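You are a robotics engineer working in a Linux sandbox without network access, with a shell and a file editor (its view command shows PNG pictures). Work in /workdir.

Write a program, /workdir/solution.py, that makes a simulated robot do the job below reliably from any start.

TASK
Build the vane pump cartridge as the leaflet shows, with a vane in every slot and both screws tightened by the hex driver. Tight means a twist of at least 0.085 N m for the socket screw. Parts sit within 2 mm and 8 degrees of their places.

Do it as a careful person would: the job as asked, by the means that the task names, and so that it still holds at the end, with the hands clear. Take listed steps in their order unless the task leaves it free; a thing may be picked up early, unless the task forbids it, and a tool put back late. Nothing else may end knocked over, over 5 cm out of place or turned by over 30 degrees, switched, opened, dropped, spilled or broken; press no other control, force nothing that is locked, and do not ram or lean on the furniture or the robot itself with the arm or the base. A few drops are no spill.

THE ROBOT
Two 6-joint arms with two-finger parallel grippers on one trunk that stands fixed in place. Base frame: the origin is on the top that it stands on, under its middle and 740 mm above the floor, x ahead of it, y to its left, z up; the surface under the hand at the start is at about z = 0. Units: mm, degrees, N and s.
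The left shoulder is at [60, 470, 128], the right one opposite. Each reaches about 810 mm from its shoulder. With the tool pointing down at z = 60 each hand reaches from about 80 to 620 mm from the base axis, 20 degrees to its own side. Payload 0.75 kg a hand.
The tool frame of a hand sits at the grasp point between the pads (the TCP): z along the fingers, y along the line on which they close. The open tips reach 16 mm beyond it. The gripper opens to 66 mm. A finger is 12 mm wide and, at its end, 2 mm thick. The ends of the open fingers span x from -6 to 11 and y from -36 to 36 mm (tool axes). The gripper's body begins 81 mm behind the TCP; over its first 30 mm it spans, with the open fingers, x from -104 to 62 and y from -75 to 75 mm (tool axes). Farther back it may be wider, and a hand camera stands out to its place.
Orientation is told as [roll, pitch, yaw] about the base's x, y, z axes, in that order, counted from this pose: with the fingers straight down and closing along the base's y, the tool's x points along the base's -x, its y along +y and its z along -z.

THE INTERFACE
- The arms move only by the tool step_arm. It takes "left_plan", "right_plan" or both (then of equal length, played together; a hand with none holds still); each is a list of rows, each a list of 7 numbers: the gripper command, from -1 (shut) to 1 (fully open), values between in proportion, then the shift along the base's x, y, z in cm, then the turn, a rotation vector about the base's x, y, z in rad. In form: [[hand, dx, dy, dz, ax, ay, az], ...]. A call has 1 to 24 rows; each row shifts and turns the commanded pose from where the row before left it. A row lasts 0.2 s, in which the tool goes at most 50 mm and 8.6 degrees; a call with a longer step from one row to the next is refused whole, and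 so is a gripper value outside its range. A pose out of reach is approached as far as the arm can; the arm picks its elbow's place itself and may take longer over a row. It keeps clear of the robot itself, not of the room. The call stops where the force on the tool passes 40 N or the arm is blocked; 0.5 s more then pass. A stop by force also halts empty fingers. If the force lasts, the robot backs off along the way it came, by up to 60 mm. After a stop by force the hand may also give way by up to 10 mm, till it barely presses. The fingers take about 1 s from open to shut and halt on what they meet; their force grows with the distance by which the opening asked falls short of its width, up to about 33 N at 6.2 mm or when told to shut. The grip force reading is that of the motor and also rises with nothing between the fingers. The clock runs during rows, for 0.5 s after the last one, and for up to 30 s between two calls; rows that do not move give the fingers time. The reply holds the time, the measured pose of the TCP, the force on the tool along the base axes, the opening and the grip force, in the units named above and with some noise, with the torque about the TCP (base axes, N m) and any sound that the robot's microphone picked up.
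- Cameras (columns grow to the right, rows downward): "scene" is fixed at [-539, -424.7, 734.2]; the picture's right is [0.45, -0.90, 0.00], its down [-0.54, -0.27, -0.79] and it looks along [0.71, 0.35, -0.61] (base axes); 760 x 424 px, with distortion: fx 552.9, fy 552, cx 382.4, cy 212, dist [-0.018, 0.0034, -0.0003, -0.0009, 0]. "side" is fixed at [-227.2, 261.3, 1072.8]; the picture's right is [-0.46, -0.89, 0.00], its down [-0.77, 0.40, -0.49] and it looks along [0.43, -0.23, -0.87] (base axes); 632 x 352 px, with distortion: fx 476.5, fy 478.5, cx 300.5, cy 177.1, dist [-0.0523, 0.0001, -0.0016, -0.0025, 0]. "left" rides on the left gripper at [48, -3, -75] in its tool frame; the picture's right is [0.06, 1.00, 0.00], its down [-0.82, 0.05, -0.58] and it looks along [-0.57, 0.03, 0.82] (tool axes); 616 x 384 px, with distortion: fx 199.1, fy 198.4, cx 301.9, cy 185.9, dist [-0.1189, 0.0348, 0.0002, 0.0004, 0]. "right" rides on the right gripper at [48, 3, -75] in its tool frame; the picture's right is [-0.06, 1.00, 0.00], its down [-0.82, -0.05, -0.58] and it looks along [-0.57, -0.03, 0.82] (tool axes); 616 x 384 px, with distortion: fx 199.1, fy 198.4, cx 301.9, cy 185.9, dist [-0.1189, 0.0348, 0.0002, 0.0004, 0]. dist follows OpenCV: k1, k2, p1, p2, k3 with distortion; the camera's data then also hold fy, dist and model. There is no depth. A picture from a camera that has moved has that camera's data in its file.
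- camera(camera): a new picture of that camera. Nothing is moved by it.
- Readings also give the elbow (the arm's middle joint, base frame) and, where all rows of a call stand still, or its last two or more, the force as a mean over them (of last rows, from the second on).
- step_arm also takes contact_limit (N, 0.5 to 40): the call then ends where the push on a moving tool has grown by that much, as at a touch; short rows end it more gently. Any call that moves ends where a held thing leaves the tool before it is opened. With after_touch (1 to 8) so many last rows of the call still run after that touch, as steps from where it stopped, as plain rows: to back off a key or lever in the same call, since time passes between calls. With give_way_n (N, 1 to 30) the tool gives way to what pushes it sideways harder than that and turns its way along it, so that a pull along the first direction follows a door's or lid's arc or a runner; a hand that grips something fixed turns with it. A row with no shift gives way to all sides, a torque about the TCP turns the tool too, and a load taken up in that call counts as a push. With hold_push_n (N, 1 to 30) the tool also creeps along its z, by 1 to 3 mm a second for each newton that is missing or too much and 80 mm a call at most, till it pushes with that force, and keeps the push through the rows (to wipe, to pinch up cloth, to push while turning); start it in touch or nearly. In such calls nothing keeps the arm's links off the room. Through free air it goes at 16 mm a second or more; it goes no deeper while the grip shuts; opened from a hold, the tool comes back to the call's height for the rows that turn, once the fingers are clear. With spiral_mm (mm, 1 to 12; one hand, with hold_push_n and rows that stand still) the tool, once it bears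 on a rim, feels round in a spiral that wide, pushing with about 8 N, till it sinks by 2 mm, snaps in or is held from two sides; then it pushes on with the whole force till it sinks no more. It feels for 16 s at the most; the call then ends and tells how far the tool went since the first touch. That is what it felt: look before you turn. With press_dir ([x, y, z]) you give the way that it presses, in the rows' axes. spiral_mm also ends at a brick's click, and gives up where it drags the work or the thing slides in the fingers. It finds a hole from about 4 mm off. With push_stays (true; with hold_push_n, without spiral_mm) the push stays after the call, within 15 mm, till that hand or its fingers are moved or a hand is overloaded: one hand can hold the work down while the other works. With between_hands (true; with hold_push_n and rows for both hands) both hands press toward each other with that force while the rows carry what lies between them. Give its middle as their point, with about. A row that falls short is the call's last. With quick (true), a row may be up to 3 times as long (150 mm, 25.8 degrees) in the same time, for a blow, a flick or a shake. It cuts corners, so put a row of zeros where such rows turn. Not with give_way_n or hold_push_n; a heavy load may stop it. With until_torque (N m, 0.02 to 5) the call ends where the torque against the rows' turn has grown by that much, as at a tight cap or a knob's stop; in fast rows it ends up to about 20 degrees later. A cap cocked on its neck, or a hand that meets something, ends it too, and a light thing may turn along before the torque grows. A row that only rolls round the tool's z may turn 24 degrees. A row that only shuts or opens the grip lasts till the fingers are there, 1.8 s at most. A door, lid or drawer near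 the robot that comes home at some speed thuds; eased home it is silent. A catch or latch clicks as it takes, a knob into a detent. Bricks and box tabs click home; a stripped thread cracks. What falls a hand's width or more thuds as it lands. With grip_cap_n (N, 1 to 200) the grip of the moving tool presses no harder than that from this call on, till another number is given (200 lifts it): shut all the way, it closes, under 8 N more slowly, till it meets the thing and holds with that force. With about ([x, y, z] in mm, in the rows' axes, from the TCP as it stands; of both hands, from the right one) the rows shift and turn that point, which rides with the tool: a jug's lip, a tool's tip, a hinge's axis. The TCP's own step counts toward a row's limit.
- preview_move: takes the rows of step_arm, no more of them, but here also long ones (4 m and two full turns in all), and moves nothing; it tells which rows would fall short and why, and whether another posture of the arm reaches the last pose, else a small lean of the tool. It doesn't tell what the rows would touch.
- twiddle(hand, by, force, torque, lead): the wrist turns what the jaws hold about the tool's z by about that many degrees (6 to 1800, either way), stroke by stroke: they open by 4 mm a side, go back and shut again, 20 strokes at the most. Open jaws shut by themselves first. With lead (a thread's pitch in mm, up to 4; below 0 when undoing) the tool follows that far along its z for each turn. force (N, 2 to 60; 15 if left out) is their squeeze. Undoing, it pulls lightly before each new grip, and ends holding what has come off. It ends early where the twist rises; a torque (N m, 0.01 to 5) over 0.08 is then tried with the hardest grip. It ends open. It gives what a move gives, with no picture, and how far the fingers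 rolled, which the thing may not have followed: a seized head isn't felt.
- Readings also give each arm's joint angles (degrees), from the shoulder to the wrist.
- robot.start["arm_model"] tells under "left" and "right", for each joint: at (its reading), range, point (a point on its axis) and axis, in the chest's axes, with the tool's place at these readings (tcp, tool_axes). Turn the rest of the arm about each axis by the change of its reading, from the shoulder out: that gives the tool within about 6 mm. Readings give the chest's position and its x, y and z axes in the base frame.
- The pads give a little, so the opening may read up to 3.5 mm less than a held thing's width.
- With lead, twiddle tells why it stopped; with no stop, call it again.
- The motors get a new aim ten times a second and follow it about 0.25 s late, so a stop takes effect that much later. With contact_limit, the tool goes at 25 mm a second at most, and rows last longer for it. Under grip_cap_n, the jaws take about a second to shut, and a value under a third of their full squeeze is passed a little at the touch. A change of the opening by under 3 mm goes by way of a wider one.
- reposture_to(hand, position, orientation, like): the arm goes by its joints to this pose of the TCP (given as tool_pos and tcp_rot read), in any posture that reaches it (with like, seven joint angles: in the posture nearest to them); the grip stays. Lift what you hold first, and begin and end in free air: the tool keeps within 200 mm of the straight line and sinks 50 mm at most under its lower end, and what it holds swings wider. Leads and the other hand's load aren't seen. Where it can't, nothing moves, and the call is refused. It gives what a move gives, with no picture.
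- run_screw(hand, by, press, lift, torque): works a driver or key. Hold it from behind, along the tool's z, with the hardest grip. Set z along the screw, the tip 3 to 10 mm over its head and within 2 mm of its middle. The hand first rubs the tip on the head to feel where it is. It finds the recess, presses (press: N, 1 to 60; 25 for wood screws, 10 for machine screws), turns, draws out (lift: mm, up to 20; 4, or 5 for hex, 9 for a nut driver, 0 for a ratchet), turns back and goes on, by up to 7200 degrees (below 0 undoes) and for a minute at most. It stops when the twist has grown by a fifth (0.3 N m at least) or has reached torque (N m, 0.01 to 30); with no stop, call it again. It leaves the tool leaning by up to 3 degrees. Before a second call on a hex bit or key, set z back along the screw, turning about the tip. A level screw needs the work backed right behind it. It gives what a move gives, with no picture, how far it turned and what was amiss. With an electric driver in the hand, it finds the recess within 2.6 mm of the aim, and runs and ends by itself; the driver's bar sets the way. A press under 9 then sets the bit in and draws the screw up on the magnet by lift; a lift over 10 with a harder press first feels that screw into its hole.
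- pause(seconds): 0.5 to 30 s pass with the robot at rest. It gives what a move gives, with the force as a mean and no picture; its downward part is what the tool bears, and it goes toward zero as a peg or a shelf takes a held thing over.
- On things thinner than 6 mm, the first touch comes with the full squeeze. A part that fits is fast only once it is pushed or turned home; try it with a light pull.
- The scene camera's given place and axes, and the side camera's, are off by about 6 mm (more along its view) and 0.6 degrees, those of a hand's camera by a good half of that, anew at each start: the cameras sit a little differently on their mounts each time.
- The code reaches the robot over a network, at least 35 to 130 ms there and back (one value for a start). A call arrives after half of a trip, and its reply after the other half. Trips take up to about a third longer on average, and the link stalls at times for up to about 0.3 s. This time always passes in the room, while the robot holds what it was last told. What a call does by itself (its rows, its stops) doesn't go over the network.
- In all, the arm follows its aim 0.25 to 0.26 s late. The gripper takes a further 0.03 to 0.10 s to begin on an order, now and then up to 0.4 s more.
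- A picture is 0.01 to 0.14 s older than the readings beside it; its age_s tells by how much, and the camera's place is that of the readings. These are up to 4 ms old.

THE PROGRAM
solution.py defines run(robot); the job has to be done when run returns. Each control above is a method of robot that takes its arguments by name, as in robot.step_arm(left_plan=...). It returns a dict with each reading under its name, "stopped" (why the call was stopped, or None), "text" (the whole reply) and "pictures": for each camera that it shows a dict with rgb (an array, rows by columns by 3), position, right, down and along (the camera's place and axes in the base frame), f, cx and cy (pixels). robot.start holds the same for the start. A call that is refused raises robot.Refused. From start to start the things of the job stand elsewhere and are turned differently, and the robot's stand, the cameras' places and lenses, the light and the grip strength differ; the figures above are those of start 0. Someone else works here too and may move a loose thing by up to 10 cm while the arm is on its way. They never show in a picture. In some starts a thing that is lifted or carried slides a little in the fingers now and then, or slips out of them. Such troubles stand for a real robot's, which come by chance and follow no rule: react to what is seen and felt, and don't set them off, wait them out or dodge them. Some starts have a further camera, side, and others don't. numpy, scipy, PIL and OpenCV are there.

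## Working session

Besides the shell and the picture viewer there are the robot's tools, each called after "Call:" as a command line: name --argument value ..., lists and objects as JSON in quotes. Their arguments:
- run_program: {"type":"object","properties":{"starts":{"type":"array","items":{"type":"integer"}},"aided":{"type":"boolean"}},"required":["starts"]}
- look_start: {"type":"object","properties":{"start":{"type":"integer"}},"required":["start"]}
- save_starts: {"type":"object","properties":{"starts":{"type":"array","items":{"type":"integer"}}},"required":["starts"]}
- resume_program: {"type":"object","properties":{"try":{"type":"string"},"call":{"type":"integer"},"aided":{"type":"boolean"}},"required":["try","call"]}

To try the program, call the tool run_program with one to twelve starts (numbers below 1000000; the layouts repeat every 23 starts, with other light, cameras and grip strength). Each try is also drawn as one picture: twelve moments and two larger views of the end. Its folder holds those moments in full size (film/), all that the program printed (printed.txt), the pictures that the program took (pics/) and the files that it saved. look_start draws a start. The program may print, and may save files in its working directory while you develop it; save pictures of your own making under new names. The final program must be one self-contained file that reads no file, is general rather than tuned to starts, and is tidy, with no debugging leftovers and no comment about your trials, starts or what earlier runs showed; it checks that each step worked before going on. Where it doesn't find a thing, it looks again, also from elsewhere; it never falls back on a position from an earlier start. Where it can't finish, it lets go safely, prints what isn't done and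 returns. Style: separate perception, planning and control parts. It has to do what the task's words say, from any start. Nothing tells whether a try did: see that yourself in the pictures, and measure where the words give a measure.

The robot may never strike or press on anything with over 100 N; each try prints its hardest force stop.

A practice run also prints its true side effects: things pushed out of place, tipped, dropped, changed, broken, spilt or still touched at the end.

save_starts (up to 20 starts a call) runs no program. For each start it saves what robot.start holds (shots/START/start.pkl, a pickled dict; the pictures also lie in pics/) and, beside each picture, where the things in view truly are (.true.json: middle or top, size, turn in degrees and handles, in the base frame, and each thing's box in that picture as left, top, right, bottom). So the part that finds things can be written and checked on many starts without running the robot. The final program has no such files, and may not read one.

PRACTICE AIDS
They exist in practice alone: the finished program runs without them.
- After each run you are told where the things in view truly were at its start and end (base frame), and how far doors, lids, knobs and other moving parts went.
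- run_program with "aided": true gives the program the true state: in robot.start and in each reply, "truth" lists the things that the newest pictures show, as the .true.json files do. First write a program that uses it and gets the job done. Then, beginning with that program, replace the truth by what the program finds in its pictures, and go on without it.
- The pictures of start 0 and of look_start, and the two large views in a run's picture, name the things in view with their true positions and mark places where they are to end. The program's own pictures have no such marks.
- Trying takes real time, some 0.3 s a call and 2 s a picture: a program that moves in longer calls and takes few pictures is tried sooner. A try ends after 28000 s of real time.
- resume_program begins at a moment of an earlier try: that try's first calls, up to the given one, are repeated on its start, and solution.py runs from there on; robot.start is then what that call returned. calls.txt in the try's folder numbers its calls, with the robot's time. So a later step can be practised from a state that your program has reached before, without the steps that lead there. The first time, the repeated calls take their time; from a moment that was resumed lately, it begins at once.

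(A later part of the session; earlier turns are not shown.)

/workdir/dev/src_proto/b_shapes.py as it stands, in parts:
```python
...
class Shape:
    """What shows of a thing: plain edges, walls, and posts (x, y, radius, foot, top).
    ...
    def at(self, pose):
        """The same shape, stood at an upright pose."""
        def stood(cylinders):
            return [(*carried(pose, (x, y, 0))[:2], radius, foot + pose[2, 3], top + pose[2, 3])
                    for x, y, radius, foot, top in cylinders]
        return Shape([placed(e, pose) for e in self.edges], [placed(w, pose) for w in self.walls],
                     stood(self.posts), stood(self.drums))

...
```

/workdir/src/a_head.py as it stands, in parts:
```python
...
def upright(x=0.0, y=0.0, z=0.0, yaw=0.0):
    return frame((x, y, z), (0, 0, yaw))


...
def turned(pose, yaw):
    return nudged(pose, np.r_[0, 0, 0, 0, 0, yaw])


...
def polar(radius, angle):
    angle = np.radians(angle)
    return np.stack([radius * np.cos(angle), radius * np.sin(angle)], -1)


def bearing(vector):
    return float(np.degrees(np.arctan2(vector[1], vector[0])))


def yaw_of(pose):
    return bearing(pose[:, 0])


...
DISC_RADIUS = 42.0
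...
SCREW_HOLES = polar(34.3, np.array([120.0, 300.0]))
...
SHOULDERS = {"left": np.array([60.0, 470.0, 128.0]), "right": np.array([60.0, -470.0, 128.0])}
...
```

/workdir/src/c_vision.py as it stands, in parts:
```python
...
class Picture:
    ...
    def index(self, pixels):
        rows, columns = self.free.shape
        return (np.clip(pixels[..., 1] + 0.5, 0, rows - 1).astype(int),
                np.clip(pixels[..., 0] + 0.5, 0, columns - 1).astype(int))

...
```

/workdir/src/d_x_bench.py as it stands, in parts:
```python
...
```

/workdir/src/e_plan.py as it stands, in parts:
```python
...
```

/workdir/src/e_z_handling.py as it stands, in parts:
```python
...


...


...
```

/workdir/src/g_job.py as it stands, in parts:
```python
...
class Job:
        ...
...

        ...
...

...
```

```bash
THINGS = ("screw block", "vane block", "port plate", "cam ring", "rotor", "top plate")
STOCKED_IN = {"pin": "screw block", "screw": "screw block", "hex driver": "screw block", "vane": "vane block"}
GOOD_SHARE, FAIR_MERIT = 0.55, 0.45


def apart(pose, other, shift, turn):
    step = step_between(pose, other)
    return norm(step[:2]) > shift or abs(step[5]) > turn


class Bench:
    """Where things stand, what is left in the blocks and what is built on the port plate."""

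    def __init__(self):
        self.belief = Belief()
        self.places = {}
        self.stock = {"pin": list(PIN_SOCKETS), "screw": list(SCREW_SOCKETS),
                      "vane": list(VANE_SOCKETS), "hex driver": [DRIVER_SOCKET]}
        self.built = {name: [] for name in ("pin", "rotor", "cam ring", "vane", "top plate", "screw")}
        self.spin = 0.0  # the rotor's turn on the port plate

    def looks(self, name):
        if name == "port plate":
            return self._cartridge_looks()
        if name in DISC_SIZES:
            patch = {"cam ring": (34, RING_HEIGHT), "rotor": (18, RING_HEIGHT), "top plate": (28, FLANGE_HEIGHT)}
            return Looks(SHAPES[name], DISC_SIZES[name], 36 if name == "rotor" else 180,
                         [(patch_ring(*patch[name]), STEEL)])
        shape = sum((SHAPES[kind].at(socket) for kind, block in STOCKED_IN.items() if block == name
                     for socket in self.stock[kind]), SHAPES[name])
        length, width, height = TRAY_SIZE if name == "vane block" else BLOCK_SIZE
        patches = [(patch_rows(length, width / 2 - 7, height), BLUE)]
        if name == "screw block" and self.stock["hex driver"]:
            patches.append((carried(DRIVER_SOCKET, [(0, 0, z) for z in range(76, 122, 15)]), ORANGE))
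        return Looks(shape, length / 2, 180 if name == "vane block" else 360, patches)

    def _cartridge_looks(self):
        on_plate = upright(z=PORT_HEIGHT)
        if self.built["top plate"]:
            shape = (SHAPES["top plate"].at(upright(z=RING_TOP))
                     + Shape([arc(DISC_RADIUS, z, facing=1) for z in (0, PORT_HEIGHT)]))
            return Looks(shape, DISC_RADIUS, 180, [(patch_ring(28, STACK_TOP), STEEL)])
        shape, face, tint = SHAPES["port plate"], PORT_HEIGHT, BRASS
        if self.built["cam ring"]:
            shape, face, tint = (RING_FACE + disc_wall(RING_HEIGHT, 41.9)).at(on_plate), RING_TOP, STEEL
        for seat in self.built["pin"]:
            shape += Shape(SHAPES["pin"].edges, posts=[(0, 0, PIN_RADIUS, face - seat[2, 3], PIN_LENGTH - 1)]).at(seat)
        if self.built["rotor"]:
            shape += ROTOR_BORE.at(on_plate)
        return Looks(shape, DISC_RADIUS, 180, [(patch_ring(29, face), tint)])

    def pose(self, name):
        """Where a thing most likely truly stands."""
        return flattened(self.belief.expect(Sighting(None, self.places[name]))[0])

    def expect(self, stance, name):
        return self.belief.expect(Sighting(stance, self.places[name]))

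    def learn(self, stance, name, fit):
        """Takes in a fit; a thing that turns up far from its place gets a new one."""
        blank = Place(flattened(fit.pose), np.zeros(3))
        pose = flattened(blank.pose @ inv(self.belief.expect(Sighting(stance, blank))[0]) @ fit.pose)
        if name not in self.places or apart(self.places[name].pose, pose, 12, 5):
            self.places[name] = Place(pose, np.square([15.0, 15.0, 6.0]))
        expected, covariance = self.expect(stance, name)
        surprise = step_between(expected, fit.pose)
        if (surprise ** 2 > 12 * np.diag(covariance))[[0, 1, 5]].any():
            self.places[name].loosen(norm(surprise[:2]), abs(surprise[5]))
        self.belief.learn(Sighting(stance, self.places[name]), fit)

    def track(self, picture, name):
        """The fit of a thing near where it is expected, or None."""
        looks = self.looks(name)
        expected, covariance = self.expect(picture.stance, name)
        fit = locate(picture, looks.shape, expected, 2 * covariance, looks.size)
        say('  look', name, fit.hits, fit.shown, step_between(expected, fit.pose), np.sqrt(np.diag(covariance)))  # dev
        note(picture, [(looks.shape, fit.pose)], name)  # dev
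        if fit.share < GOOD_SHARE or fit.hits < 30:
            return None
        self.learn(picture.stance, name, fit)
        return fit

    def find(self, pictures, name):
        """Seeks a thing all over the pictures; tells whether it was found."""
        looks = self.looks(name)
        taken = [self.pose(other)[:2, 3] for other in self.places if other != name]
        merit, picture, fit = find_anywhere(pictures, looks, taken)
        say('  find', name, round(merit, 2), fit and (fit.hits, fit.shown, fit.pose[:3, 3], yaw_of(fit.pose)))  # dev
        if merit < FAIR_MERIT:
            return False
        if name in self.places:
            turn = yaw_of(self.places[name].pose) - yaw_of(fit.pose)
            fit.pose = fit.pose @ upright(yaw=turn - wrapped(turn, looks.period))
        self.learn(picture.stance, name, fit)
        for other in pictures:
            if other is not picture and other.shows(fit.pose[:3, 3]) and norm((other.camera - fit.pose)[:2, 3]) < 260:
                self.track(other, name)
        return True

    def track_spin(self, picture, plate):
        """Follows the rotor's turn; tells whether its slots show where they should."""
        turn, fit = best_turn(picture, ROTOR_SLOTS, plate @ upright(z=PORT_HEIGHT, yaw=self.spin), 18)
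        say('  spin', round(self.spin + turn, 1), fit.hits, fit.shown)  # dev
        if fit.share > GOOD_SHARE:
            self.spin += turn
        return fit.share > GOOD_SHARE


E
python3 - <<'E'
p='/workdir/src/e_plan.py';s=open(p).read()
s=s.replace('''# PLANNING
# Obstacles''','''# PLANNING: REACH AND ROOM
# Obstacles''')
a=s.index('class Planner');b=s.index('    def room(self')
s=s[:a]+'''def bulk(bench, name, worked_on):
    """A thing as obstacles in its own frame; of the thing worked on, only what stands out."""
    def posts(sockets, radius, length):
        return [(*socket[:2, 3], radius, 0, socket[2, 3] + length) for socket in sockets]

    if name == "screw block":
        driver = posts(bench.stock["hex driver"], HANDLE_RADIUS + 1, DRIVER_LENGTH)
        return driver if worked_on else (
            driver + [(x, 0, 24, 0, BLOCK_SIZE[2]) for x in range(-85, 86, 34)]
            + posts([DRIVER_SOCKET], COLLAR_RADIUS, COLLAR_TOP)
            + posts(bench.stock["pin"] + bench.stock["screw"], HEAD_RADIUS, SCREW_LENGTH))
    if worked_on:
        return posts(bench.built["pin"], PIN_RADIUS, PIN_LENGTH - 1) if name == "port plate" else []
    if name == "vane block":
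        return posts(VANE_SOCKETS, 18, VANE_HEIGHT)
    if name == "port plate":
        return [(0, 0, DISC_RADIUS, 0, RING_TOP + HUB_TOP if bench.built["top plate"] else STACK_TOP)]
    return [(0, 0, DISC_SIZES[name], 0, HUB_TOP)]


def in_reach(side, tool):
    """The pose, drawn toward the shoulder as far as need be."""
    inward = polar(3, bearing(SHOULDERS[side] - tool[:3, 3]))
    for _ in range(100):
        if stretch(side, tool) > 0.985:
            tool = upright(*inward) @ tool
    return tool


class Planner:
    """Judges poses and finds ways among the things on the bench.

    Beyond the span of the things along x, room is left for a leaflet that leans away.
    """

    def __init__(self, bench, worked_on=None):
        poses = {name: bench.pose(name) for name in bench.places}
        obstacles = [drum for name, pose in poses.items()
                     for drum in Shape(drums=bulk(bench, name, name == worked_on)).at(pose).drums]
        along_x = [0, 260] + [pose[0, 3] for pose in poses.values()] + [drum[0] for drum in obstacles]
        self.obstacles = np.vstack([STAND, np.reshape(obstacles, (-1, 5))])
        self.span = (min(along_x) - 60, max(along_x) + 60)

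'''+s[b:]
a=s.index('    @staticmethod\n    def _in_reach')
s=s[:a].rstrip()+'\n\n\n'
s=s.replace('self._in_reach','in_reach')
s=s.replace('''                + 200 * max(0.0, stretch(side, tool) - 0.88))''','''                + 200 * max(0.0, stretch(side, tool) - 0.88) + 0.005 * abs(joint_angles(side, tool)[5]))''')
open(p,'w').write(s)
E
cat > src/e_z_handling.py <<'E'
# ============================================================================
# PLANNING: GRIPS, SEATS AND THE PLACE OF WORK
# ============================================================================

def grip_pose(tip_height, yaw, x=0.0):
    """The tool, pointing down, with the middle of its fingertips at (x, 0, tip_height)."""
    return upright(x, 0, tip_height, yaw) @ DOWN @ frame((-TIP_X, 0, -TIP_Z))


@dataclass
class Handling:
    """How a part is taken and fitted."""
    grips: list  # poses of the tool in the part's frame
    widths: tuple  # the range in which the opening reads with the part in the fingers
    opening: float  # of the fingers as they come down round the part and as they let go
    height: float
    drawn: float  # how far it stands in its block
    mouth: float  # how high above its seat it first meets the cartridge
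    plunge: float  # how far it is led on from there
    overdrive: float  # how far the command may run ahead of the tool on that way
    aside: float  # how far the hand draws back to see past the part


HANDLING = {
    "port plate": Handling([grip_pose(17, yaw) for yaw in range(0, 360, 30)], (12, 18), 34, SHAFT_TOP,
                           drawn=0, mouth=4, plunge=4, overdrive=9, aside=0),
    "pin": Handling([grip_pose(26, yaw) for yaw in range(0, 360, 30)], (5, 9), 22, PIN_LENGTH,
                    drawn=14, mouth=10, plunge=10, overdrive=6, aside=0),
    "rotor": Handling([grip_pose(8, yaw + 18) for yaw in SLOT_ANGLES], (42, 49), 60, RING_HEIGHT,
                      drawn=0, mouth=18, plunge=18, overdrive=8, aside=40),
    "cam ring": Handling([upright(yaw=side) @ grip_pose(5, yaw, 33 if side % 180 else 34.5)
                          for side in range(0, 360, 90) for yaw in (90, 270)], (12, 21), 30, RING_HEIGHT,
                         drawn=0, mouth=30, plunge=13, overdrive=8, aside=60),
    "vane": Handling([grip_pose(12, yaw) for yaw in (0, 180)], (0.8, 4), 14, VANE_HEIGHT,
                     drawn=6, mouth=20, plunge=10, overdrive=4, aside=0),
    "top plate": Handling([grip_pose(13, yaw) for yaw in range(0, 360, 30)], (32, 39), 52, HUB_TOP,
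                          drawn=0, mouth=10, plunge=10, overdrive=9, aside=60),
    "screw": Handling([grip_pose(33, yaw) for yaw in range(0, 360, 15)], (7, 11), 22, SCREW_LENGTH,
                      drawn=14, mouth=30, plunge=29, overdrive=5, aside=0),
    "hex driver": Handling([grip_pose(84, yaw) @ frame((TIP_X, 0, 0)) for yaw in range(15, 360, 30)],
                           (19, 26), 44, DRIVER_LENGTH, drawn=30, mouth=30, plunge=28, overdrive=4, aside=20),
}
REACH_WITH_DRIVER, REACH_WITH_PART = 490.0, 535.0  # from a shoulder to the cartridge's middle


def nearest_side(pose):
    return min(SHOULDERS, key=lambda side: norm(SHOULDERS[side] - pose[:3, 3]))


def seats(bench, kind, number):
    """The poses, all as good as each other, in which a part may end."""
    if kind == "pin":
        return [upright(*PIN_HOLES[number], SOCKET_FLOOR, yaw) for yaw in range(0, 360, 20)]
    if kind == "screw":
        return [upright(*SCREW_HOLES[number], PORT_HEIGHT, yaw) for yaw in range(0, 360, 20)]
    if kind == "vane":
        slot = bench.spin + SLOT_ANGLES[number]
        bore = BORE_RADIUS + BORE_OVAL * np.cos(np.radians(2 * slot))
        return [upright(yaw=slot) @ upright(min(18.9, 6.2 + bore / 2), 0, PORT_HEIGHT, yaw) for yaw in (0, 180)]
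    if kind == "rotor":
        return [upright(z=PORT_HEIGHT, yaw=yaw) for yaw in SLOT_ANGLES]
    return [upright(z=PORT_HEIGHT if kind == "cam ring" else RING_TOP, yaw=yaw) for yaw in (0, 180)]


def view_cost(tool):
    """Favours a tool pose, in the work's frame, that has the camera over the work's middle."""
    return norm(carried(tool, (40, 0, 0))[:2]) / 25


def work_spot(bench):
    """Where the port plate is best built on: clear of the rest, and in easy reach of its arms."""
    plate = bench.pose("port plate")
    spots = np.vstack([plate[:2, 3], list(itertools.product(range(115, 251, 5), range(-160, 161, 5)))])
    cost = 0.03 * norm(spots - plate[:2, 3], axis=1)
    cost[1:] += 8
    for name in set(THINGS) - {"port plate"}:
        pose = bench.pose(name)
        reach = norm(spots - SHOULDERS[nearest_side(pose)][:2], axis=1)
        cost += np.maximum(0, reach - (REACH_WITH_DRIVER if name == "screw block" else REACH_WITH_PART))
        x, y, radius, _, top = np.transpose(Shape(drums=bulk(bench, name, False)).at(pose).drums)[:, :, None]
        gaps = np.hypot(spots[:, 0] - x, spots[:, 1] - y) - radius - DISC_RADIUS
        cost += 1000 * (gaps.min(0) < 8) + 3 * np.maximum(0, 22 - gaps.min(0))
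        cost += 0.5 * (np.maximum(0, 90 - gaps) * (top > 100)).max(0)
    return upright(*spots[cost.argmin()], 0, yaw_of(plate))


def survey_pose(side, x, y, height=300):
    """The tool with its camera at a point, looking down and toward the middle of the bench."""
    tool = upright(yaw=-90 * np.sign(SHOULDERS[side][1])) @ DOWN @ frame(turn=(0, 7, 0))
    return frame((x, y, height) - (tool @ CAMERA_MOUNTS[side])[:3, 3]) @ tool


def survey_poses(side, second_round=False):
    views = (((60, 300), (110, 90), (210, 130), (280, 300)) if second_round
             else ((220, 380), (130, 270), (130, 160), (150, 50)))
    return [survey_pose(side, x, y * np.sign(SHOULDERS[side][1])) for x, y in views]


def rest_pose(side):
    return upright(250, 0.93 * SHOULDERS[side][1], 220) @ DOWN


E
cat > src/f_control.py <<'E'
# ============================================================================
# CONTROL
# ============================================================================

FULL_OPENING = 66.0
MOST_ROWS = 24


def joint_lag(side, tool, heading):
    """By how much the joints trail their command, under gravity and by friction."""
    reach = norm((wrist_of(tool) - SHOULDERS[side])[:2]) / 100
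    by_gravity = np.array([0, -0.3, -0.18, 0, 0.2, 0]) * (reach - 3)
    return by_gravity + heading * np.array([0, 0.18 * reach, 0.46, 0, 0.28, 0])


class Link:
    """The robot and its newest readings."""

    def __init__(self, robot):
        self.robot, self.readings = robot, dict(robot.start)

    def call(self, control, **arguments):
        reply = getattr(self.robot, control)(**arguments)
        self.readings.update(reply)
        return reply


@dataclass
class Held:
    """A thing in the fingers: its pose in the tool frame, and the opening that it gave."""
    name: str
    pose: np.ndarray
    width: float


class Arm:
    """One arm. aim is where it is meant to be, sent its command, tool what the readings give."""

    def __init__(self, link, side):
        self.link, self.side = link, side
        self.aim = self.sent = upright(*self.tool[:3, 3], bearing(self.tool[:, 1]) - 90) @ DOWN
        self.heading = np.zeros(6)  # which way each joint last went
        self.asked_opening = FULL_OPENING
        self.mount = CAMERA_MOUNTS[side]
        self.visit = 0
        self.held = None

    def reading(self, name):
        return self.link.readings[f"{self.side}_{name}"]

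    @property
    def tool(self):
        turn = Rotation.from_euler("xyz", self.reading("tcp_rot"), degrees=True)
        return frame(self.reading("tool_pos"), turn.as_rotvec(degrees=True)) @ DOWN

    @property
    def opening(self):
        return float(self.reading("grip_width"))

    @property
    def body(self):
        """The hand and what it holds, as points in the tool frame."""
        if not self.held:
            return hand_points(max(self.opening, self.asked_opening))
        return np.vstack([hand_points(self.opening), carried(self.held.pose, np.vstack(BODIES[self.held.name]))])

    def stance(self, tool):
        load = self.held.name if self.held and self.held.name in DISC_SIZES else None
        return Stance(self.side, tool, load, self.visit)

    def shoot(self):
        return self.link.call("camera", camera=self.side)["pictures"][self.side]

    def _send(self, steps):
        """Plays one row for each step of the command; tells whether all of them ran."""
        grip = 2 * self.asked_opening / FULL_OPENING - 1
        rows = [np.r_[grip, step[:3] / 10, np.radians(step[3:])].tolist() for step in steps]
        reply = self.link.call("step_arm", **{f"{self.side}_plan": rows})
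        cut_short = bool(reply["stopped"]) or any("out of reach" in key for key in reply)
        if cut_short:
            self.aim = self.sent = self.tool
        if self.held and self.opening < 0.45 * self.held.width:
            lost, self.held = self.held, None
            raise Dropped(lost.name)
        return not cut_short

    def _advance(self, aim):
        """The step of the command that leads the tool to the next aim, the joints' lag included."""
        change = joint_angles(self.side, aim) - joint_angles(self.side, self.aim)
        if norm(change) < 1e-6:
            return np.zeros(6)
        self.heading = np.clip(self.heading + change / 0.25, -1, 1)
        lead = joint_jacobian(self.side, aim, aim[:3, 3]) @ joint_lag(self.side, aim, self.heading)
        step = step_between(self.sent, nudged(aim, lead))
        step *= min(1, 49 / (norm(step[:3]) + 1e-9), 8.5 / (norm(step[3:]) + 1e-9))
        self.aim, self.sent = aim, nudged(self.sent, step)
        return step

    def play(self, aims):
        return all(self._send([self._advance(aim) for aim in aims[first:first + MOST_ROWS]])
                   for first in range(0, len(aims), MOST_ROWS))

    def grip(self, opening):
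        self.held, self.asked_opening = None, min(opening, FULL_OPENING)
        self.play([self.aim])

    def follow(self, corners):
        """Moves through the corners, slowing at each."""
        aims = [self.aim]
        for corner in corners:
            if norm(step_between(aims[-1], corner)) > 0.5:
                aims += glide(self.side, aims[-1], corner, 30) + [corner]
        self.visit += 1
        if not self.play(aims[1:]):
            raise Setback(f"the {self.side} arm was stopped on its way")

    def rise(self, height, stride=10):
        """Shifts the aim straight up, or down."""
        return self.play(glide(self.side, self.aim, in_reach(self.side, raised(self.aim, height)), stride))

    def settle(self, goal, slack, tries=7):
        """Brings the fingertips, or the foot of what they hold, to the goal by the readings.

        Friction makes small corrections stick, so each one is a fresh descent from above.
        """
        foot = frame(self.held.pose[:3, 3] if self.held else (TIP_X, 0, TIP_Z))
        for attempt in range(tries + 1):
            miss = step_between(self.tool @ foot, goal @ foot)
            allowed = slack * (1 + 0.12 * attempt)
            if norm(miss[:2]) < allowed and abs(miss[2]) < 1 + allowed and norm(miss[3:]) < 0.6 + allowed:
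                say('   settled', attempt, miss)  # dev
                return True
            if attempt == tries or (attempt > 1 and miss[2] < -4 - allowed):
                break
            gain = 1.0 if attempt == 0 else np.where(abs(miss) > 1.5, 0.9, 0.6)
            aim = nudged(self.aim @ foot, gain * miss) @ inv(foot)
            if not self.play(glide(self.side, self.aim, in_reach(self.side, raised(aim, 20)), 30)
                             + [raised(aim, height) for height in (12, 6, 0, 0)]):
                break
        say('   UNSETTLED', attempt, miss)  # dev
        return False

    def lower(self, depth, overdrive, stride=8):
        """Sinks by depth, or till the command has run ahead by overdrive; gives how far it sank."""
        start, sunk, pushed = self.tool[2, 3], 0.0, 0.0
        while sunk < depth - 1 and pushed - sunk < overdrive:
            step = max(2.0, min(stride, depth - sunk, overdrive + 2 - (pushed - sunk)))
            if not self.rise(-step, 3):
                break
            sunk, pushed = start - self.tool[2, 3], pushed + step
        say('   lowered', round(depth, 1), round(sunk, 1), round(pushed, 1), self.reading('contact_force'))  # dev
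        return sunk

    def roll(self, angle):
        """Rolls the wrist alone; gives by how many degrees it trails, which grows with the twist."""
        count = int(abs(angle) / 15) + 1
        step = np.r_[0, 0, 0, self.sent[:3, 2] * angle / count]
        self.aim, self.sent = self.aim @ upright(yaw=angle), self.sent @ upright(yaw=angle)
        if not self._send([step] * count):
            raise Setback(f"the {self.side} wrist was stopped")
        return joint_angles(self.side, self.sent)[5] - self.reading("joint angles")[-1]


E
cat > src/g_job.py <<'E'
# ============================================================================
# THE JOB
# ============================================================================

LEAFLET = [("pin", 2), ("rotor", 1), ("cam ring", 1), ("vane", 10), ("top plate", 1), ("screw", 2)]
ATTEMPTS = 6
HOVER = 4.5
DITHER = np.vstack([(0, 0), (0, 0), polar(0.7, 137.5 * np.arange(40))])
THREAD_TURN = 360 * 5.0  # a screw runs down 5 mm
TIGHT_LAG = 1.1  # the wrist trails by this much more than in free air under about 0.18 N m


class Job:
    def __init__(self, robot):
        self.link = Link(robot)
        self.arms = {side: Arm(self.link, side) for side in SHOULDERS}
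        self.bench = Bench()
        self.rolled = [0.0, 0.0]  # how far the driver has turned on each screw

    # ---- seeing ------------------------------------------------------------

    @staticmethod
    def picture(arm, measure_rod=False):
        """A new picture with the hand masked; it also tells how the hand holds its load."""
        picture = Picture(arm.shoot(), arm.tool @ arm.mount, arm.stance(arm.tool))
        held = arm.held
        picture.hide_fingers(arm.tool, arm.opening + (3 if held and held.name == "hex driver" else 0))
        if held:
            pose = None
            if held.name in DISC_SIZES:
                pose = held_disc(picture, held.name, held.pose)
            elif held.name == "hex driver" and measure_rod:
                pose = held_driver(picture, held.pose)
            if pose is not None:
                held.pose = pose
            picture.held = dict(vars(held))  # dev
            hide_held(picture, held.name, held.pose)
        return picture

    def look(self, arm, name, measure_rod=False):
        picture = self.picture(arm, measure_rod)
        before = self.bench.pose(name)
        fit = self.bench.track(picture, name)
        if fit is None and self.bench.find([picture], name):
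            fit = self.bench.track(picture, name)
        if fit is None:
            raise Lost(name)
        if apart(before, self.bench.pose(name), 25, 12):
            raise Setback(f"the {name} has been moved")
        if name == "port plate" and self.bench.built["rotor"] and not self.bench.built["top plate"]:
            self.bench.track_spin(picture, fit.pose)
        return picture, fit.pose

    def calibrate(self):
        """Finds where each camera sits on its hand."""
        for arm in self.arms.values():
            arm.follow([in_reach(arm.side, raised(arm.aim, max(0, 225 - arm.aim[2, 3]))), survey_poses(arm.side)[0]])
        for arm in self.arms.values():
            for pose in survey_poses(arm.side):
                self.travel(arm, pose)
                shots = []
                for opening in (FULL_OPENING, 20):
                    arm.grip(opening)
                    shots.append((arm.shoot(), arm.opening))
                mount = fit_mount(arm.side, shots)
                if mount is not None:
                    arm.mount, arm.asked_opening = mount, FULL_OPENING
                    break
            else:
                raise Trouble(f"the {arm.side} camera does not show its fingers")

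    def survey(self, names=THINGS):
        """Looks over the whole bench for things, and again from elsewhere for those not found."""
        for second_round in (False, True):
            pictures = []
            for side in SHOULDERS:
                arm = self.use(side)
                for pose in survey_poses(side, second_round):
                    self.travel(arm, pose)
                    pictures.append(self.picture(arm))
            names = [name for name in names if not self.bench.find(pictures, name)]
            if not names:
                return
        raise Trouble(f"the {names[0]} is nowhere to be seen")

    def search(self, name):
        """Looks for a thing from above its last place, then all over the bench."""
        pose = self.bench.pose(name)
        arm = self.holder() or self.use(nearest_side(pose))
        outward = polar(90, bearing(SHOULDERS[arm.side] - pose[:3, 3]))
        views = survey_poses(arm.side) + survey_poses(arm.side, True)
        for view in sorted(views, key=lambda view: norm((view - pose)[:2, 3] - outward))[:2]:
            self.travel(arm, view)
            if self.bench.find([self.picture(arm)], name):
                return
        self.survey([name])

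    # ---- moving ------------------------------------------------------------

    def holder(self):
        return next((arm for arm in self.arms.values() if arm.held), None)

    def use(self, side):
        """Gives an arm, with the other one out of its way."""
        for other in self.arms.values():
            if other.side != side:
                self.park(other)
        return self.arms[side]

    def park(self, arm):
        if abs(arm.tool[1, 3]) < 320 or arm.tool[2, 3] < 190:
            self.travel(arm, rest_pose(arm.side))

    def travel(self, arm, goal):
        sag = 7 if arm.stance(goal).load else 0
        arm.follow([raised(pose, sag) for pose in Planner(self.bench).way(arm.side, arm.tool, goal, arm.body)])

    def goal(self, arm, name, local):
        """What the arm must read to stand at a pose that is given in a thing's frame."""
        tool = self.bench.places[name].pose @ local
        for _ in range(2):
            tool = self.bench.expect(arm.stance(tool), name)[0] @ local
        return tool

    def costs(self, arm, name, options, opening):
        """How awkward each tool pose, given in a thing's frame, is for the arm."""
        planner, body, pose = Planner(self.bench, name), hand_points(opening), self.bench.pose(name)
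        return np.array([planner.cost(arm.side, pose @ local, body)
                         + 0.01 * abs(swing(arm.side, arm.tool, pose @ local))
                         + (view_cost(local) if name == "port plate" else 0) for local in options])

    def aim_at(self, arm, name, local, measure_rod=False):
        """Stands at a pose in a thing's frame and looks, till the picture agrees."""
        self.bench.places[name].loosen(0.7, 0.7)
        for _ in range(3):
            arm.settle(self.goal(arm, name, local), 2.5, 3)
            self.look(arm, name, measure_rod)
            miss = step_between(arm.tool, self.goal(arm, name, local))
            if norm(miss[:3]) < 6 and norm(miss[3:]) < 3:
                return

    # ---- taking and fitting --------------------------------------------------

    def take(self, kind, later_seats=()):
        """Picks up a part, by a grip that also suits its seats; gives the arm that holds it."""
        if self.holder():
            return self.holder()
        handling, source = HANDLING[kind], STOCKED_IN.get(kind, kind)
        socket = self.bench.stock[kind][0] if kind in STOCKED_IN else np.eye(4)
        options = []
        for arm in self.arms.values():
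            costs = self.costs(arm, source, [socket @ grip for grip in handling.grips], handling.opening)
            for cost, grip in zip(costs, handling.grips):
                if later_seats and kind in DISC_SIZES:
                    cost += self.costs(arm, "port plate", [raised(seat, handling.mouth - handling.plunge) @ grip
                                                           for seat in later_seats], handling.opening).min()
                options.append((cost + 25 * (arm.side != nearest_side(self.bench.pose(source))), arm.side, grip))
        cost, side, grip = min(options, key=lambda option: option[0])
        say(' TAKE', kind, side, round(cost))  # dev
        if cost >= 1000:
            raise Trouble(f"the {kind} is out of reach")
        arm, local = self.use(side), socket @ grip
        clear = handling.height - (grip[2, 3] - TIP_Z)
        arm.asked_opening = max(handling.opening, 50)
        self.travel(arm, self.goal(arm, source, raised(local, clear + 24)))
        self.aim_at(arm, source, raised(local, clear + 10))
        arm.asked_opening = handling.opening
        arm.settle(self.goal(arm, source, raised(local, clear + 4)), 1.0, 3)
        goal = self.goal(arm, source, local)
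        arm.settle(goal, 0.6)
        if norm(step_between(arm.tool, goal)[:3]) < 3.5:
            arm.grip(0)
        say('  gripped', arm.opening, arm.reading('grip_force'), step_between(goal, arm.tool))  # dev
        if arm.asked_opening or not handling.widths[0] < arm.opening < handling.widths[1]:
            arm.grip(handling.opening)
            arm.rise(clear + 20)
            self.bench.places[source].loosen(4, 4)
            raise Setback(f"the fingers missed the {kind}")
        slip = step_between(inv(grip), inv(arm.tool) @ goal @ inv(grip)) * (1, 0, 1, 0, 1, 0)
        arm.held = Held(kind, nudged(inv(grip), slip), arm.opening)
        self.bench.places[source].loosen(1.5, 1.5)
        if kind in STOCKED_IN:
            self.bench.stock[kind].pop(0)
        arm.rise(handling.drawn + 20, 6)
        if kind not in STOCKED_IN:
            del self.bench.places[kind]
        return arm

    def insert(self, arm, target, options):
        """Leads the held part into the handiest of its seats and lets go; gives that seat."""
        kind, handling = arm.held.name, HANDLING[arm.held.name]
        costs = self.costs(arm, target, [raised(seat, handling.mouth - handling.plunge) @ inv(arm.held.pose)
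                                         for seat in options], handling.opening)
        say(' INSERT', kind, round(costs.min()))  # dev
        if costs.min() >= 1000:
            raise Trouble(f"the place for the {kind} is out of reach")
        seat = options[costs.argmin()]

        def above(height, aside=0.0):
            return raised(seat, handling.mouth + height) @ inv(arm.held.pose) @ frame((-aside, 0, 0))

        self.travel(arm, self.goal(arm, target, above(26, handling.aside)))
        for shift in DITHER[:6]:
            if handling.aside:
                self.aim_at(arm, target, above(20, handling.aside), measure_rod=True)
                arm.settle(self.goal(arm, target, above(16)), 2.5, 3)
            self.aim_at(arm, target, above(10))
            goal = upright(*shift) @ self.goal(arm, target, above(HOVER))
            arm.settle(goal, 0.45)
            way = arm.tool[2, 3] - goal[2, 3] + HOVER + handling.plunge
            hover = arm.aim
            if arm.lower(way, handling.overdrive) > way - 3 and self.hangs_level(arm):
                arm.grip(min(handling.opening, arm.opening + 10))
                arm.rise(handling.height + 22)
                arm.grip(FULL_OPENING)
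                self.bench.places[target].loosen(1.5, 2)
                return seat
            say('  MISSED', kind)  # dev
            note(self.picture(arm), [], 'missed')  # dev
            arm.rise(hover[2, 3] + 16 - arm.aim[2, 3])
            self.bench.places[target].loosen(1.5, 2)
        raise Setback(f"the {kind} does not go in")

    def hangs_level(self, arm):
        """Tells that a disc has not tipped in the fingers, as it does when it lands on a pin."""
        if arm.held.name not in ("cam ring", "top plate"):
            return True
        before = arm.held.pose
        self.picture(arm)
        change = step_between(before, arm.held.pose)
        return before is not arm.held.pose and norm(change[3:5]) < 4 and abs(change[2]) < 3

    def place_plate(self):
        """Stands the port plate where both arms can work on it."""
        spot = work_spot(self.bench)
        say(' spot', self.bench.pose('port plate')[:2, 3], spot[:2, 3])  # dev
        if not apart(spot, self.bench.pose("port plate"), 1, 1):
            return
        arm = self.take("port plate")
        planner, handling = Planner(self.bench), HANDLING["port plate"]
        spot = min((turned(spot, yaw) for yaw in range(0, 360, 15)),
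                   key=lambda pose: planner.cost(arm.side, pose @ inv(arm.held.pose), arm.body)
                   + 0.1 * abs(swing(arm.side, arm.tool, pose @ inv(arm.held.pose))))
        self.travel(arm, raised(spot, 30) @ inv(arm.held.pose))
        self.bench.places["port plate"] = Place(spot, np.zeros(3))
        arm.settle(self.goal(arm, "port plate", raised(inv(arm.held.pose), 20)), 2.5, 3)
        arm.lower(45, handling.overdrive)
        arm.grip(handling.opening)
        arm.rise(60)
        arm.grip(FULL_OPENING)
        self.bench.places["port plate"].loosen(6, 6)
        self.look(arm, "port plate")

    def fit_part(self, kind, number):
        if len(self.bench.built[kind]) <= number:
            options = seats(self.bench, kind, number)
            arm = self.take(kind, options)
            self.bench.built[kind].append(self.insert(arm, "port plate", options))
            self.look(arm, "port plate")

    # ---- tightening ----------------------------------------------------------

    def stroke_start(self, arm, number):
        """The tool's yaw on the cartridge that leaves the wrist a long way to roll, and a good view."""
        hole, plate = SCREW_HOLES[number], self.bench.pose("port plate")
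        planner, body = Planner(self.bench, "port plate"), hand_points(arm.opening)
        tools = {yaw: plate @ upright(*hole, STACK_TOP + 5, yaw) @ DOWN @ frame(-arm.held.pose[:3, 3])
                 for yaw in range(0, 360, 15)}
        free = {yaw: joint_room(arm.side, tool) > 12 and planner.room(tool, body) > 12 for yaw, tool in tools.items()}

        def length(yaw):
            return 15 * (sum(1 for _ in itertools.takewhile(free.get, (yaw - np.arange(0, 316, 15)) % 360)) - 1)

        yaw = max((yaw for yaw in tools if abs(wrapped(yaw - bearing(hole))) < 100), key=length)
        return yaw, length(yaw)

    def tighten(self, number):
        """Turns a screw down, stroke by stroke, till it has twice stood against the wrist."""
        arm = self.take("hex driver")
        hole, stands = SCREW_HOLES[number], 0
        yaw, length = self.stroke_start(arm, number)
        say(' TIGHTEN', number, yaw, length)  # dev

        def above(height, aside=0.0):
            head = PORT_HEIGHT + SCREW_LENGTH - min(self.rolled[number], THREAD_TURN) / 360
            return (upright(*polar(norm(hole) + aside, bearing(hole)), head + height, yaw)
                    @ DOWN @ frame(-arm.held.pose[:3, 3]))

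        self.travel(arm, self.goal(arm, "port plate", above(30, 22)))
        free_lag = max(arm.roll(15) for _ in range(3))
        arm.roll(-45)
        misses = 0
        for stroke in range(30):
            last = self.rolled[number] > THREAD_TURN - 90
            arm.visit += 1
            self.aim_at(arm, "port plate", above(20, 22), measure_rod=True)
            if last:
                self.aim_at(arm, "port plate", above(7))
            goal = upright(*0.8 * DITHER[misses]) @ self.goal(arm, "port plate", above(6))
            arm.settle(goal, 0.35 if last else 0.8)
            hover = arm.aim
            arm.lower(13, 2.5, 2.5)
            low = step_between(goal, arm.tool)[:3] + (0, 0, 6)  # dev
            done, lag, lags = 0, 0.0, []
            while done < (min(length, 135) if last else length) and lag < TIGHT_LAG:
                angle = 15 if self.rolled[number] > THREAD_TURN - 90 else min(75, length - done)
                lag = arm.roll(angle) - free_lag
                lags.append((lag, arm.reading('ft_torque')[2]))  # dev
                done += angle
                self.rolled[number] += angle
            say('  STROKE', stroke, 'rolled', self.rolled[number], low, step_between(goal, arm.tool)[:3] + (0, 0, 6), 'free %.1f' % free_lag, np.transpose(lags).round(2).tolist(), screws())  # dev
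            back = 3 + max(lag, 0)
            arm.roll(-back)
            arm.rise(hover[2, 3] + 18 - arm.aim[2, 3], 6)
            arm.roll(back - done)
            stands += lag >= TIGHT_LAG
            misses += self.rolled[number] > THREAD_TURN + 540 and lag < TIGHT_LAG
            self.bench.places["port plate"].loosen(*((2, 3) if last else (0.5, 0.5)))
            if stands >= 2:
                return
        raise Trouble("the screw does not get tight")

    def put_driver_back(self):
        if not self.bench.stock["hex driver"]:
            arm = self.holder()
            self.insert(arm, "screw block", [DRIVER_SOCKET])
            self.bench.stock["hex driver"].append(DRIVER_SOCKET)

    # ---- the whole -----------------------------------------------------------

    def steps(self):
        return ([("find the cameras' places", self.calibrate), ("find the parts", self.survey),
                 ("stand the port plate in reach", self.place_plate)]
                + [(f"fit {kind} {number + 1} of {count}", partial(self.fit_part, kind, number))
                   for kind, count in LEAFLET for number in range(count)]
                + [(f"tighten screw {number + 1}", partial(self.tighten, number)) for number in range(2)]
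                + [("put the driver back", self.put_driver_back)])

    def persist(self, step):
        """Does a step, starting it afresh after each setback."""
        for _ in range(ATTEMPTS):
            try:
                return step()
            except Dropped as dropped:
                say('  DROPPED', dropped)  # dev
                raise Trouble(f"the {dropped} was dropped")
            except Lost as lost:
                say('  LOST', lost)  # dev
                self.search(str(lost))
            except Setback as setback:
                say('  SETBACK', setback)  # dev
        raise Trouble("too many setbacks")

    def finish(self):
        for arm in self.arms.values():
            self.park(arm)


E
sed -i 's/from functools import cached_property/from functools import cached_property, partial/' src/a_head.py
cat > src/z_dev.py <<'E'
import pickle, base64, traceback, zlib, time, io
np.set_printoptions(suppress=True, precision=2, linewidth=250)
LOG = []; NOTES = []; SAID = []
def say(*a):
    SAID.append('%4d ' % REC.n + ' '.join(map(str, a)))
class Rec:
    def __init__(s, r): s.r = r; s.start = r.start; s.Refused = r.Refused; s.n = 0; s.truth = []
    def __getattr__(s, name):
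        def f(**k):
            r = getattr(s.r, name)(**k); s.n += 1
            q = {a: v for a, v in r.items() if a != 'text'}; s.truth = r.get('truth', [])
            q['pictures'] = {c: {a: v for a, v in d.items() if a != 'rgb'} for c, d in r.get('pictures', {}).items()}
            LOG.append((s.n, name, k, q))
            bad = {a: v for a, v in r.items() if v and not a.startswith(('left_', 'right_', 'chest', 'left joints', 'right joints')) and a not in ('t', 'text', 'truth', 'pictures', 'taken')}
            if bad: say('   !!', bad)
            return r
        return f
def screws(): return [(int(t['centre'][2]), int(t['yaw'])) for t in REC.truth if t['name'] in ('port plate', 'socket screw')]
def note(picture, items, tag=''):
    NOTES.append(dict(n=picture.n, tag=tag, stance=vars(picture.stance), camera=picture.camera, free=zlib.compress(np.packbits(picture.free).tobytes()), opening=picture.opening,
        held=getattr(picture, 'held', None), items=[(vars(s), p) for s, p in items]))
_pi = Picture.hide_fingers
def _hf(s, tool, opening): s.n = REC.n; s.opening = opening; _pi(s, tool, opening)
Picture.hide_fingers = _hf
class PK(pickle.Pickler):
    def persistent_id(s, o):
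        if isinstance(o, Rec): return 'robot'
        if isinstance(o, type) and globals().get(o.__name__) is o: return o.__name__
class UP(pickle.Unpickler):
    def persistent_load(s, i): return REC if i == 'robot' else globals()[i]
def dumps(o):
    b = io.BytesIO(); PK(b).dump(o); return b.getvalue()
def slim(job):
    for k in ('pictures', 'truth', 'text'): job.link.readings.pop(k, None)
def run(robot):
    global REC
    REC = Rec(robot); first = 0; t0 = time.time(); c0 = time.process_time()
    if STATE: job, first, REC.n = UP(io.BytesIO(zlib.decompress(base64.b64decode(STATE)))).load()
    else: job = Job(REC)
    try:
        for i, (words, f) in enumerate(job.steps()):
            if i < first: continue
            if i >= LAST: break
            say('== step', i, words, 't', job.link.readings['t'])
            job.persist(f)
            slim(job); open('state%02d.bin' % (i + 1), 'wb').write(zlib.compress(dumps((job, i + 1, REC.n))))
        else: job.finish()
        say('== end t', job.link.readings['t']); print('done', REC.n, job.link.readings['t'])
        EXTRA(job)
    except Exception as e: say(traceback.format_exc()); print('FAILED', i, words, REC.n, repr(e))
    print('real %d cpu %d' % (time.time() - t0, time.process_time() - c0))
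    open('said.txt', 'w').write('\n'.join(SAID) + '\n')
    pickle.dump((LOG, NOTES), open('log.pkl', 'wb'))
def EXTRA(job): pass
E
cat > mk.py <<'E'
import sys,glob,base64
o=dict(a.split('=') for a in sys.argv[1:])
s=''.join(open(f).read() for f in sorted(glob.glob('/workdir/src/[a-y]_*.py')))
if 'final' not in o:
    s+=open('/workdir/src/z_dev.py').read()
    s+='LAST=%s\n'%o.get('last',99)
    s+='STATE=%r\n'%(base64.b64encode(open(o['state'],'rb').read()).decode() if 'state' in o else None)
    if 'extra' in o: s+=open(o['extra']).read()
else:
    s=''.join(l for l in s.splitlines(True) if not l.rstrip().endswith('# dev'))
open('/workdir/solution.py','w').write(s.rstrip()+'\n')
compile(s,'s','exec')
E
cat > dev/show.py <<'E'
exec(open('/workdir/dev/off.py').read())
import zlib,json
def say(*a): 
    if VERB: print(*a)
VERB=1
def note(*a): pass
def rundir(run): return glob.glob(f'/workdir/runs/{run.replace("s","_start") if "_" not in run else run}{"" if "s" in run else "*"}')[0].rstrip('/')+'/'
class LN(dict):
    def __missing__(n,k):
        d=dict(n['data']);d['rgb']=cv2.imread(glob.glob(n['dir']+'pics/%03d_%s.png'%(n['n'],n['stance']['side']))[0])[...,::-1]
        p=Picture(d,n['camera'],Stance(**n['stance']));p.free=np.unpackbits(np.frombuffer(zlib.decompress(n['free']),np.uint8)).reshape(p.free.shape);return p
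def load(run):
    D=rundir(run);LOG,NOTES=pickle.load(open(D+'log.pkl','rb'));R={e[0]:e for e in LOG};out=[]
    for n in NOTES:
        n=LN(n);n['dir']=D;n['data']=R[n['n']][3]['pictures'][n['stance']['side']];n['tool']=n['stance']['tool']
        n['items']=[(Shape(**s),q) for s,q in n['items']];n['truth']=R[n['n']][3].get('truth');out.append(n)
    return LOG,out
if __name__=='__main__':
    o=dict(a.split('=') for a in sys.argv[2:]);LOG,N=load(sys.argv[1])
    lo,hi=map(int,o.get('r','0,99999').split(','));N=[n for n in N if lo<=n['n']<=hi]
    if 'n' in o: N=[n for n in N if str(n['n']) in o['n'].split(',')]
    box=tuple(map(int,o.get('box','185,20,425,220').split(',')))
    grid([draw(n['pic'],n['items'] if 'raw' not in o else [],box,float(o.get('sc',1.5)),label=str(n['n'])+' '+n['tag']) for n in N[:int(o.get('max',16))]],int(o.get('cols',4)))
E
cat > dev/p1.py <<'E'
exec(open('/workdir/dev/t5.py').read().split("def stocked")[0])
class FA:
    def __init__(s,side): s.side=side;s.tool=rest_pose(side)
def plan(T):
    b=Bench();b.places={n:Place(p,np.ones(3)) for n,p in T.items()};j=Job.__new__(Job);j.bench=b;A={s:FA(s) for s in SHOULDERS}
    sp=work_spot(b);o='%s->%s %3d'%(T['port plate'][:2,3].astype(int),sp[:2,3].astype(int),norm((sp-T['port plate'])[:2,3]))
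    def take(kind,later=()):
        h,src=HANDLING[kind],STOCKED_IN.get(kind,kind);sock=b.stock[kind][0] if kind in STOCKED_IN else np.eye(4);O=[]
        for a in A.values():
            for c,g in zip(j.costs(a,src,[sock@g for g in h.grips],h.opening),h.grips):
                d=j.costs(a,'port plate',[raised(s,h.mouth-h.plunge)@g for s in later],h.opening).min() if later and c<900 else 0
                O.append((c+d+25*(a.side!=nearest_side(b.pose(src))),c,d,a.side,g))
        _,c,d,side,g=min(O,key=lambda o:o[0])
        if kind in STOCKED_IN: b.stock[kind].pop(0)
        else: del b.places[kind]
        return c,d,side,g
    o+=' P%d'%take('port plate')[0];b.places['port plate']=Place(sp,np.ones(3))
    for kind,n in LEAFLET:
        R=[]
        for i in range(n): S=seats(b,kind,i);R.append(take(kind,S[::2] if len(S)>10 else S));b.built[kind].append(S[0])
        o+=' %s%s %d/%d'%(kind[:3],R[0][2][0].upper(),max(r[0] for r in R),max(r[1] for r in R))
    c,_,side,g=take('hex driver');a=A[side];a.held=Held('hex driver',inv(g),22);a.opening=22
    o+=' drv %d'%c
    for i in (0,1):
        yaw,l=j.stroke_start(a,i);o+=' %d/%.2f'%(l,stretch(side,sp@upright(*polar(56,bearing(SCREW_HOLES[i])),56+40,yaw)@g))
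    return o
if __name__=='__main__':
  for s in range(23): print('%2d'%s,plan(truth(s)),flush=True)
E
python3 mk.py && time python3 dev/p1.py
```

```text
 0 [130  37]->[125  15]  22 P1 pinR 0/3 rotL 0/4 camR 2/4 vanR 3/8 topL 0/1 scrR 26/8 drv 0 180/0.96 315/0.89
 1 [176  24]->[176  24]   0 P1 pinL 0/1 rotR 0/2 camR 0/2 vanL 0/7 topR 0/2 scrL 28/2 drv 0 270/0.95 300/0.81
 2 [257 170]->[145  10] 195 P1 pinR 5/4 rotL 0/1 camL 0/3 vanR 34/8 topL 0/1 scrR 34/3 drv 0 315/0.84 255/1.00
 3 [153  18]->[153  18]   0 P1 pinL 1/1 rotR 0/1 camR 0/2 vanL 6/7 topR 0/1 scrL 26/2 drv 0 270/0.96 315/0.81
 4 [116  28]->[115  15]  13 P7 pinR 0/15 rotL 0/9 camL 0/3 vanR 2/20 topL 0/1 scrR 26/4 drv 0 255/1.00 315/0.84
 5 [ 210 -118]->[130 -60]  98 P1 pinR 0/5 rotR 0/1 camL 2/9 vanR 0/10 topL 0/7 scrR 26/3 drv 0 210/0.88 315/0.76
 6 [215 -20]->[215 -20]   0 P1 pinR 0/2 rotL 0/1 camL 1/2 vanR 0/7 topL 0/1 scrR 26/2 drv 0 240/0.98 315/0.82
 7 [139  10]->[139  10]   0 P1 pinR 2/1 rotL 0/1 camL 1/2 vanR 7/8 topL 0/1 scrR 26/3 drv 0 195/0.96 315/0.88
 8 [177 -11]->[177 -11]   0 P1 pinR 0/2 rotL 19/2 camL 0/2 vanR 8/7 topL 1/2 scrR 26/2 drv 2 135/0.88 315/0.93
 9 [188  38]->[180   5]  33 P1 pinR 0/1 rotL 0/1 camL 0/2 vanR 13/7 topL 1/1 scrR 26/2 drv 0 180/0.96 315/0.89
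10 [115  34]->[115  15]  19 P8 pinR 0/10 rotL 2/4 camL 0/2 vanR 8/14 topL 2/2 scrR 26/2 drv 0 285/0.98 300/0.86
11 [231 -75]->[210   5]  82 P1 pinL 0/2 rotR 1/1 camR 0/2 vanL 8/7 topR 0/1 scrL 27/1 drv 0 195/0.98 315/0.87
12 [ 15 136]->[230  25] 241 P2 pinL 0/2 rotL 0/1 camR 0/2 vanL 21/7 topR 0/4 scrL 26/2 drv 0 150/0.90 315/0.91
13 [174 -95]->[160 -55]  42 P1 pinR 0/2 rotL 0/6 camL 0/3 vanR 8/7 topL 1/7 scrR 26/2 drv 0 240/0.91 315/0.76
14 [161  99]->[115  15]  95 P1 pinR 0/12 rotL 0/4 camL 0/2 vanR 8/20 topL 1/2 scrR 26/3 drv 0 285/0.99 315/0.86
15 [228  53]->[210  -5]  60 P1 pinR 0/3 rotR 9/1 camL 1/3 vanR 12/7 topL 0/1 scrR 26/2 drv 2 285/0.98 315/0.86
16 [128  36]->[125  15]  21 P1 pinR 0/2 rotL 0/4 camL 1/2 vanR 162/10 topL 1/1 scrR 26/6 drv 0 180/0.95 315/0.90
17 [196  -6]->[196  -6]   0 P1 pinR 0/2 rotL 0/1 camL 0/3 vanR 8/7 topL 0/2 scrR 26/1 drv 0 270/0.98 315/0.85
18 [174  -6]->[174  -6]   0 P1 pinL 9/1 rotR 0/2 camR 1/2 vanL 13/7 topR 0/2 scrL 36/3 drv 0 315/0.86 285/0.99
19 [217  78]->[165   5]  89 P1 pinR 0/2 rotL 0/1 camL 0/2 vanR 0/7 topL 0/2 scrR 26/3 drv 0 240/1.00 315/0.84
20 [129  44]->[125  15]  29 P1 pinR 0/11 rotL 10/4 camL 0/2 vanR 6/10 topL 0/2 scrR 34/3 drv 0 315/0.85 225/1.00
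21 [130 -80]->[130 -60]  20 P1 pinR 0/4 rotL 0/6 camL 0/5 vanR 224/10 topL 1/7 scrR 26/3 drv 0 210/0.88 300/0.76
22 [147 -79]->[130 -15]  66 P1 pinL 2/4 rotR 15/3 camR 0/2 vanL 20/7 topR 0/2 scrL 26/4 drv 0 300/0.85 255/1.00
real	0m47.510s
user	0m47.226s
sys	0m0.117s
```

```bash
cd /workdir && python3 - <<'E'
p='/workdir/src/e_z_handling.py';s=open(p).read()
s=s.replace("REACH_WITH_DRIVER, REACH_WITH_PART = 490.0, 535.0  # from a shoulder to the cartridge's middle",
"REACH_WITH_DRIVER, REACH_WITH_PART = 515.0, 535.0  # from a shoulder, along the bench\nDRIVER_ASIDE = 22.0  # the bit shows against the bare bench this far out from a screw")
a=s.index('def work_spot');b=s.index('def survey_pose(')
s=s[:a]+'''def work_spot(bench):
    """Where the port plate is best built on: clear of the rest, and in easy reach of its arms.

    On a new spot it is turned to have both screws equally far from the arm that tightens them.
    """
    plate = bench.pose("port plate")
    spots = np.vstack([plate[:2, 3], list(itertools.product(range(125, 251, 5), range(-160, 161, 5)))])
    cost = 0.03 * norm(spots - plate[:2, 3], axis=1)
    cost[1:] += 8
    for name in set(THINGS) - {"port plate"}:
        pose = bench.pose(name)
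        cost += np.maximum(0, norm(spots - SHOULDERS[nearest_side(pose)][:2], axis=1) - REACH_WITH_PART)
        x, y, radius, _, top = np.transpose(Shape(drums=bulk(bench, name, False)).at(pose).drums)[:, :, None]
        gaps = np.hypot(spots[:, 0] - x, spots[:, 1] - y) - radius - DISC_RADIUS
        cost += 1000 * (gaps.min(0) < 8) + 3 * np.maximum(0, 22 - gaps.min(0))
        cost += 0.5 * (np.maximum(0, 90 - gaps) * (top > 100)).max(0)
    shoulder = SHOULDERS[nearest_side(bench.pose("screw block"))][:2]
    reach = norm(spots - shoulder, axis=1) + 15
    beside = polar(norm(SCREW_HOLES[0]) + DRIVER_ASIDE, yaw_of(plate) + bearing(SCREW_HOLES[0]))
    reach[0] = max(norm(spots[0] + sign * beside - shoulder) for sign in (-1, 1))
    best = (cost + np.maximum(0, reach - REACH_WITH_DRIVER)).argmin()
    return upright(*spots[best], 0, bearing(spots[best] - shoulder) + 90 - bearing(SCREW_HOLES[0])) if best else plate


'''+s[b:]
open(p,'w').write(s)
p='/workdir/src/g_job.py';s=open(p).read()
s=s.replace("(turned(spot, yaw) for yaw in range(0, 360, 15))","(spot, turned(spot, 180))").replace("above(30, 22)","above(30, DRIVER_ASIDE)").replace("above(20, 22)","above(20, DRIVER_ASIDE)")
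open(p,'w').write(s)
E
python3 mk.py && python3 dev/p1.py | cut -c1-36,68-82,104-
```

```text
 0 [130  37]->[130  25]  12 P1 pinR topL 0/2 scrR 25/0.94
 1 [176  24]->[176  24]   0 P1 pinL topR 0/2 scrL 20/0.81
 2 [257 170]->[145  20] 187 P1 pinR  topL 0/2 scrR 65/0.94
 3 [153  18]->[153  18]   0 P1 pinL topR 0/1 scrL 25/0.81
 4 [116  28]->[125  25]   9 P7 pinR topL 0/2 scrR 25/0.94
 5 [ 210 -118]->[130 -60]  98 P1 pin/7 topL 0/8 scr 165/0.82
 6 [215 -20]->[215 -20]   0 P1 pinR topL 0/2 scrR 25/0.91
 7 [139  10]->[139  10]   0 P1 pinR topL 0/1 scrR 25/0.88
 8 [177 -11]->[177 -11]   0 P1 pinR  topL 1/2 scrR 15/0.93
 9 [188  38]->[180  15]  24 P1 pinR  topL 1/2 scrR 65/0.94
10 [115  34]->[125  25]  13 P8 pinR topL 0/2 scrR 25/0.94
11 [231 -75]->[215  -5]  71 P1 pinL topR 0/1 scrL 25/0.94
12 [ 15 136]->[230  25] 241 P2 pinL  topR 0/4 scrL 65/0.91
13 [174 -95]->[160 -55]  42 P1 pinR topL 1/7 scrR 25/0.84
14 [161  99]->[125 -35] 138 P1 pinR topL 1/2 scrR 25/0.86
15 [228  53]->[215   5]  49 P1 pinR  topL 0/2 scrR 65/0.94
16 [128  36]->[130  25]  11 P1 pinR 7 topL 1/2 scrR165/0.94
17 [196  -6]->[195  -5]   1 P1 pinR topL 0/2 scrR 25/0.92
18 [174  -6]->[175  -5]   1 P1 pinL  topR 0/2 scrL 65/0.92
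19 [217  78]->[180  15]  73 P1 pinR topL 0/2 scrR 25/0.94
20 [129  44]->[130  25]  19 P1 pinR  topL 0/2 scrR 65/0.94
21 [130 -80]->[130 -60]  20 P1 pinR 7 topL 2/8 scrR165/0.82
22 [147 -79]->[130 -25]  56 P1 pinL 9 topR 0/2 scrL165/0.94
```

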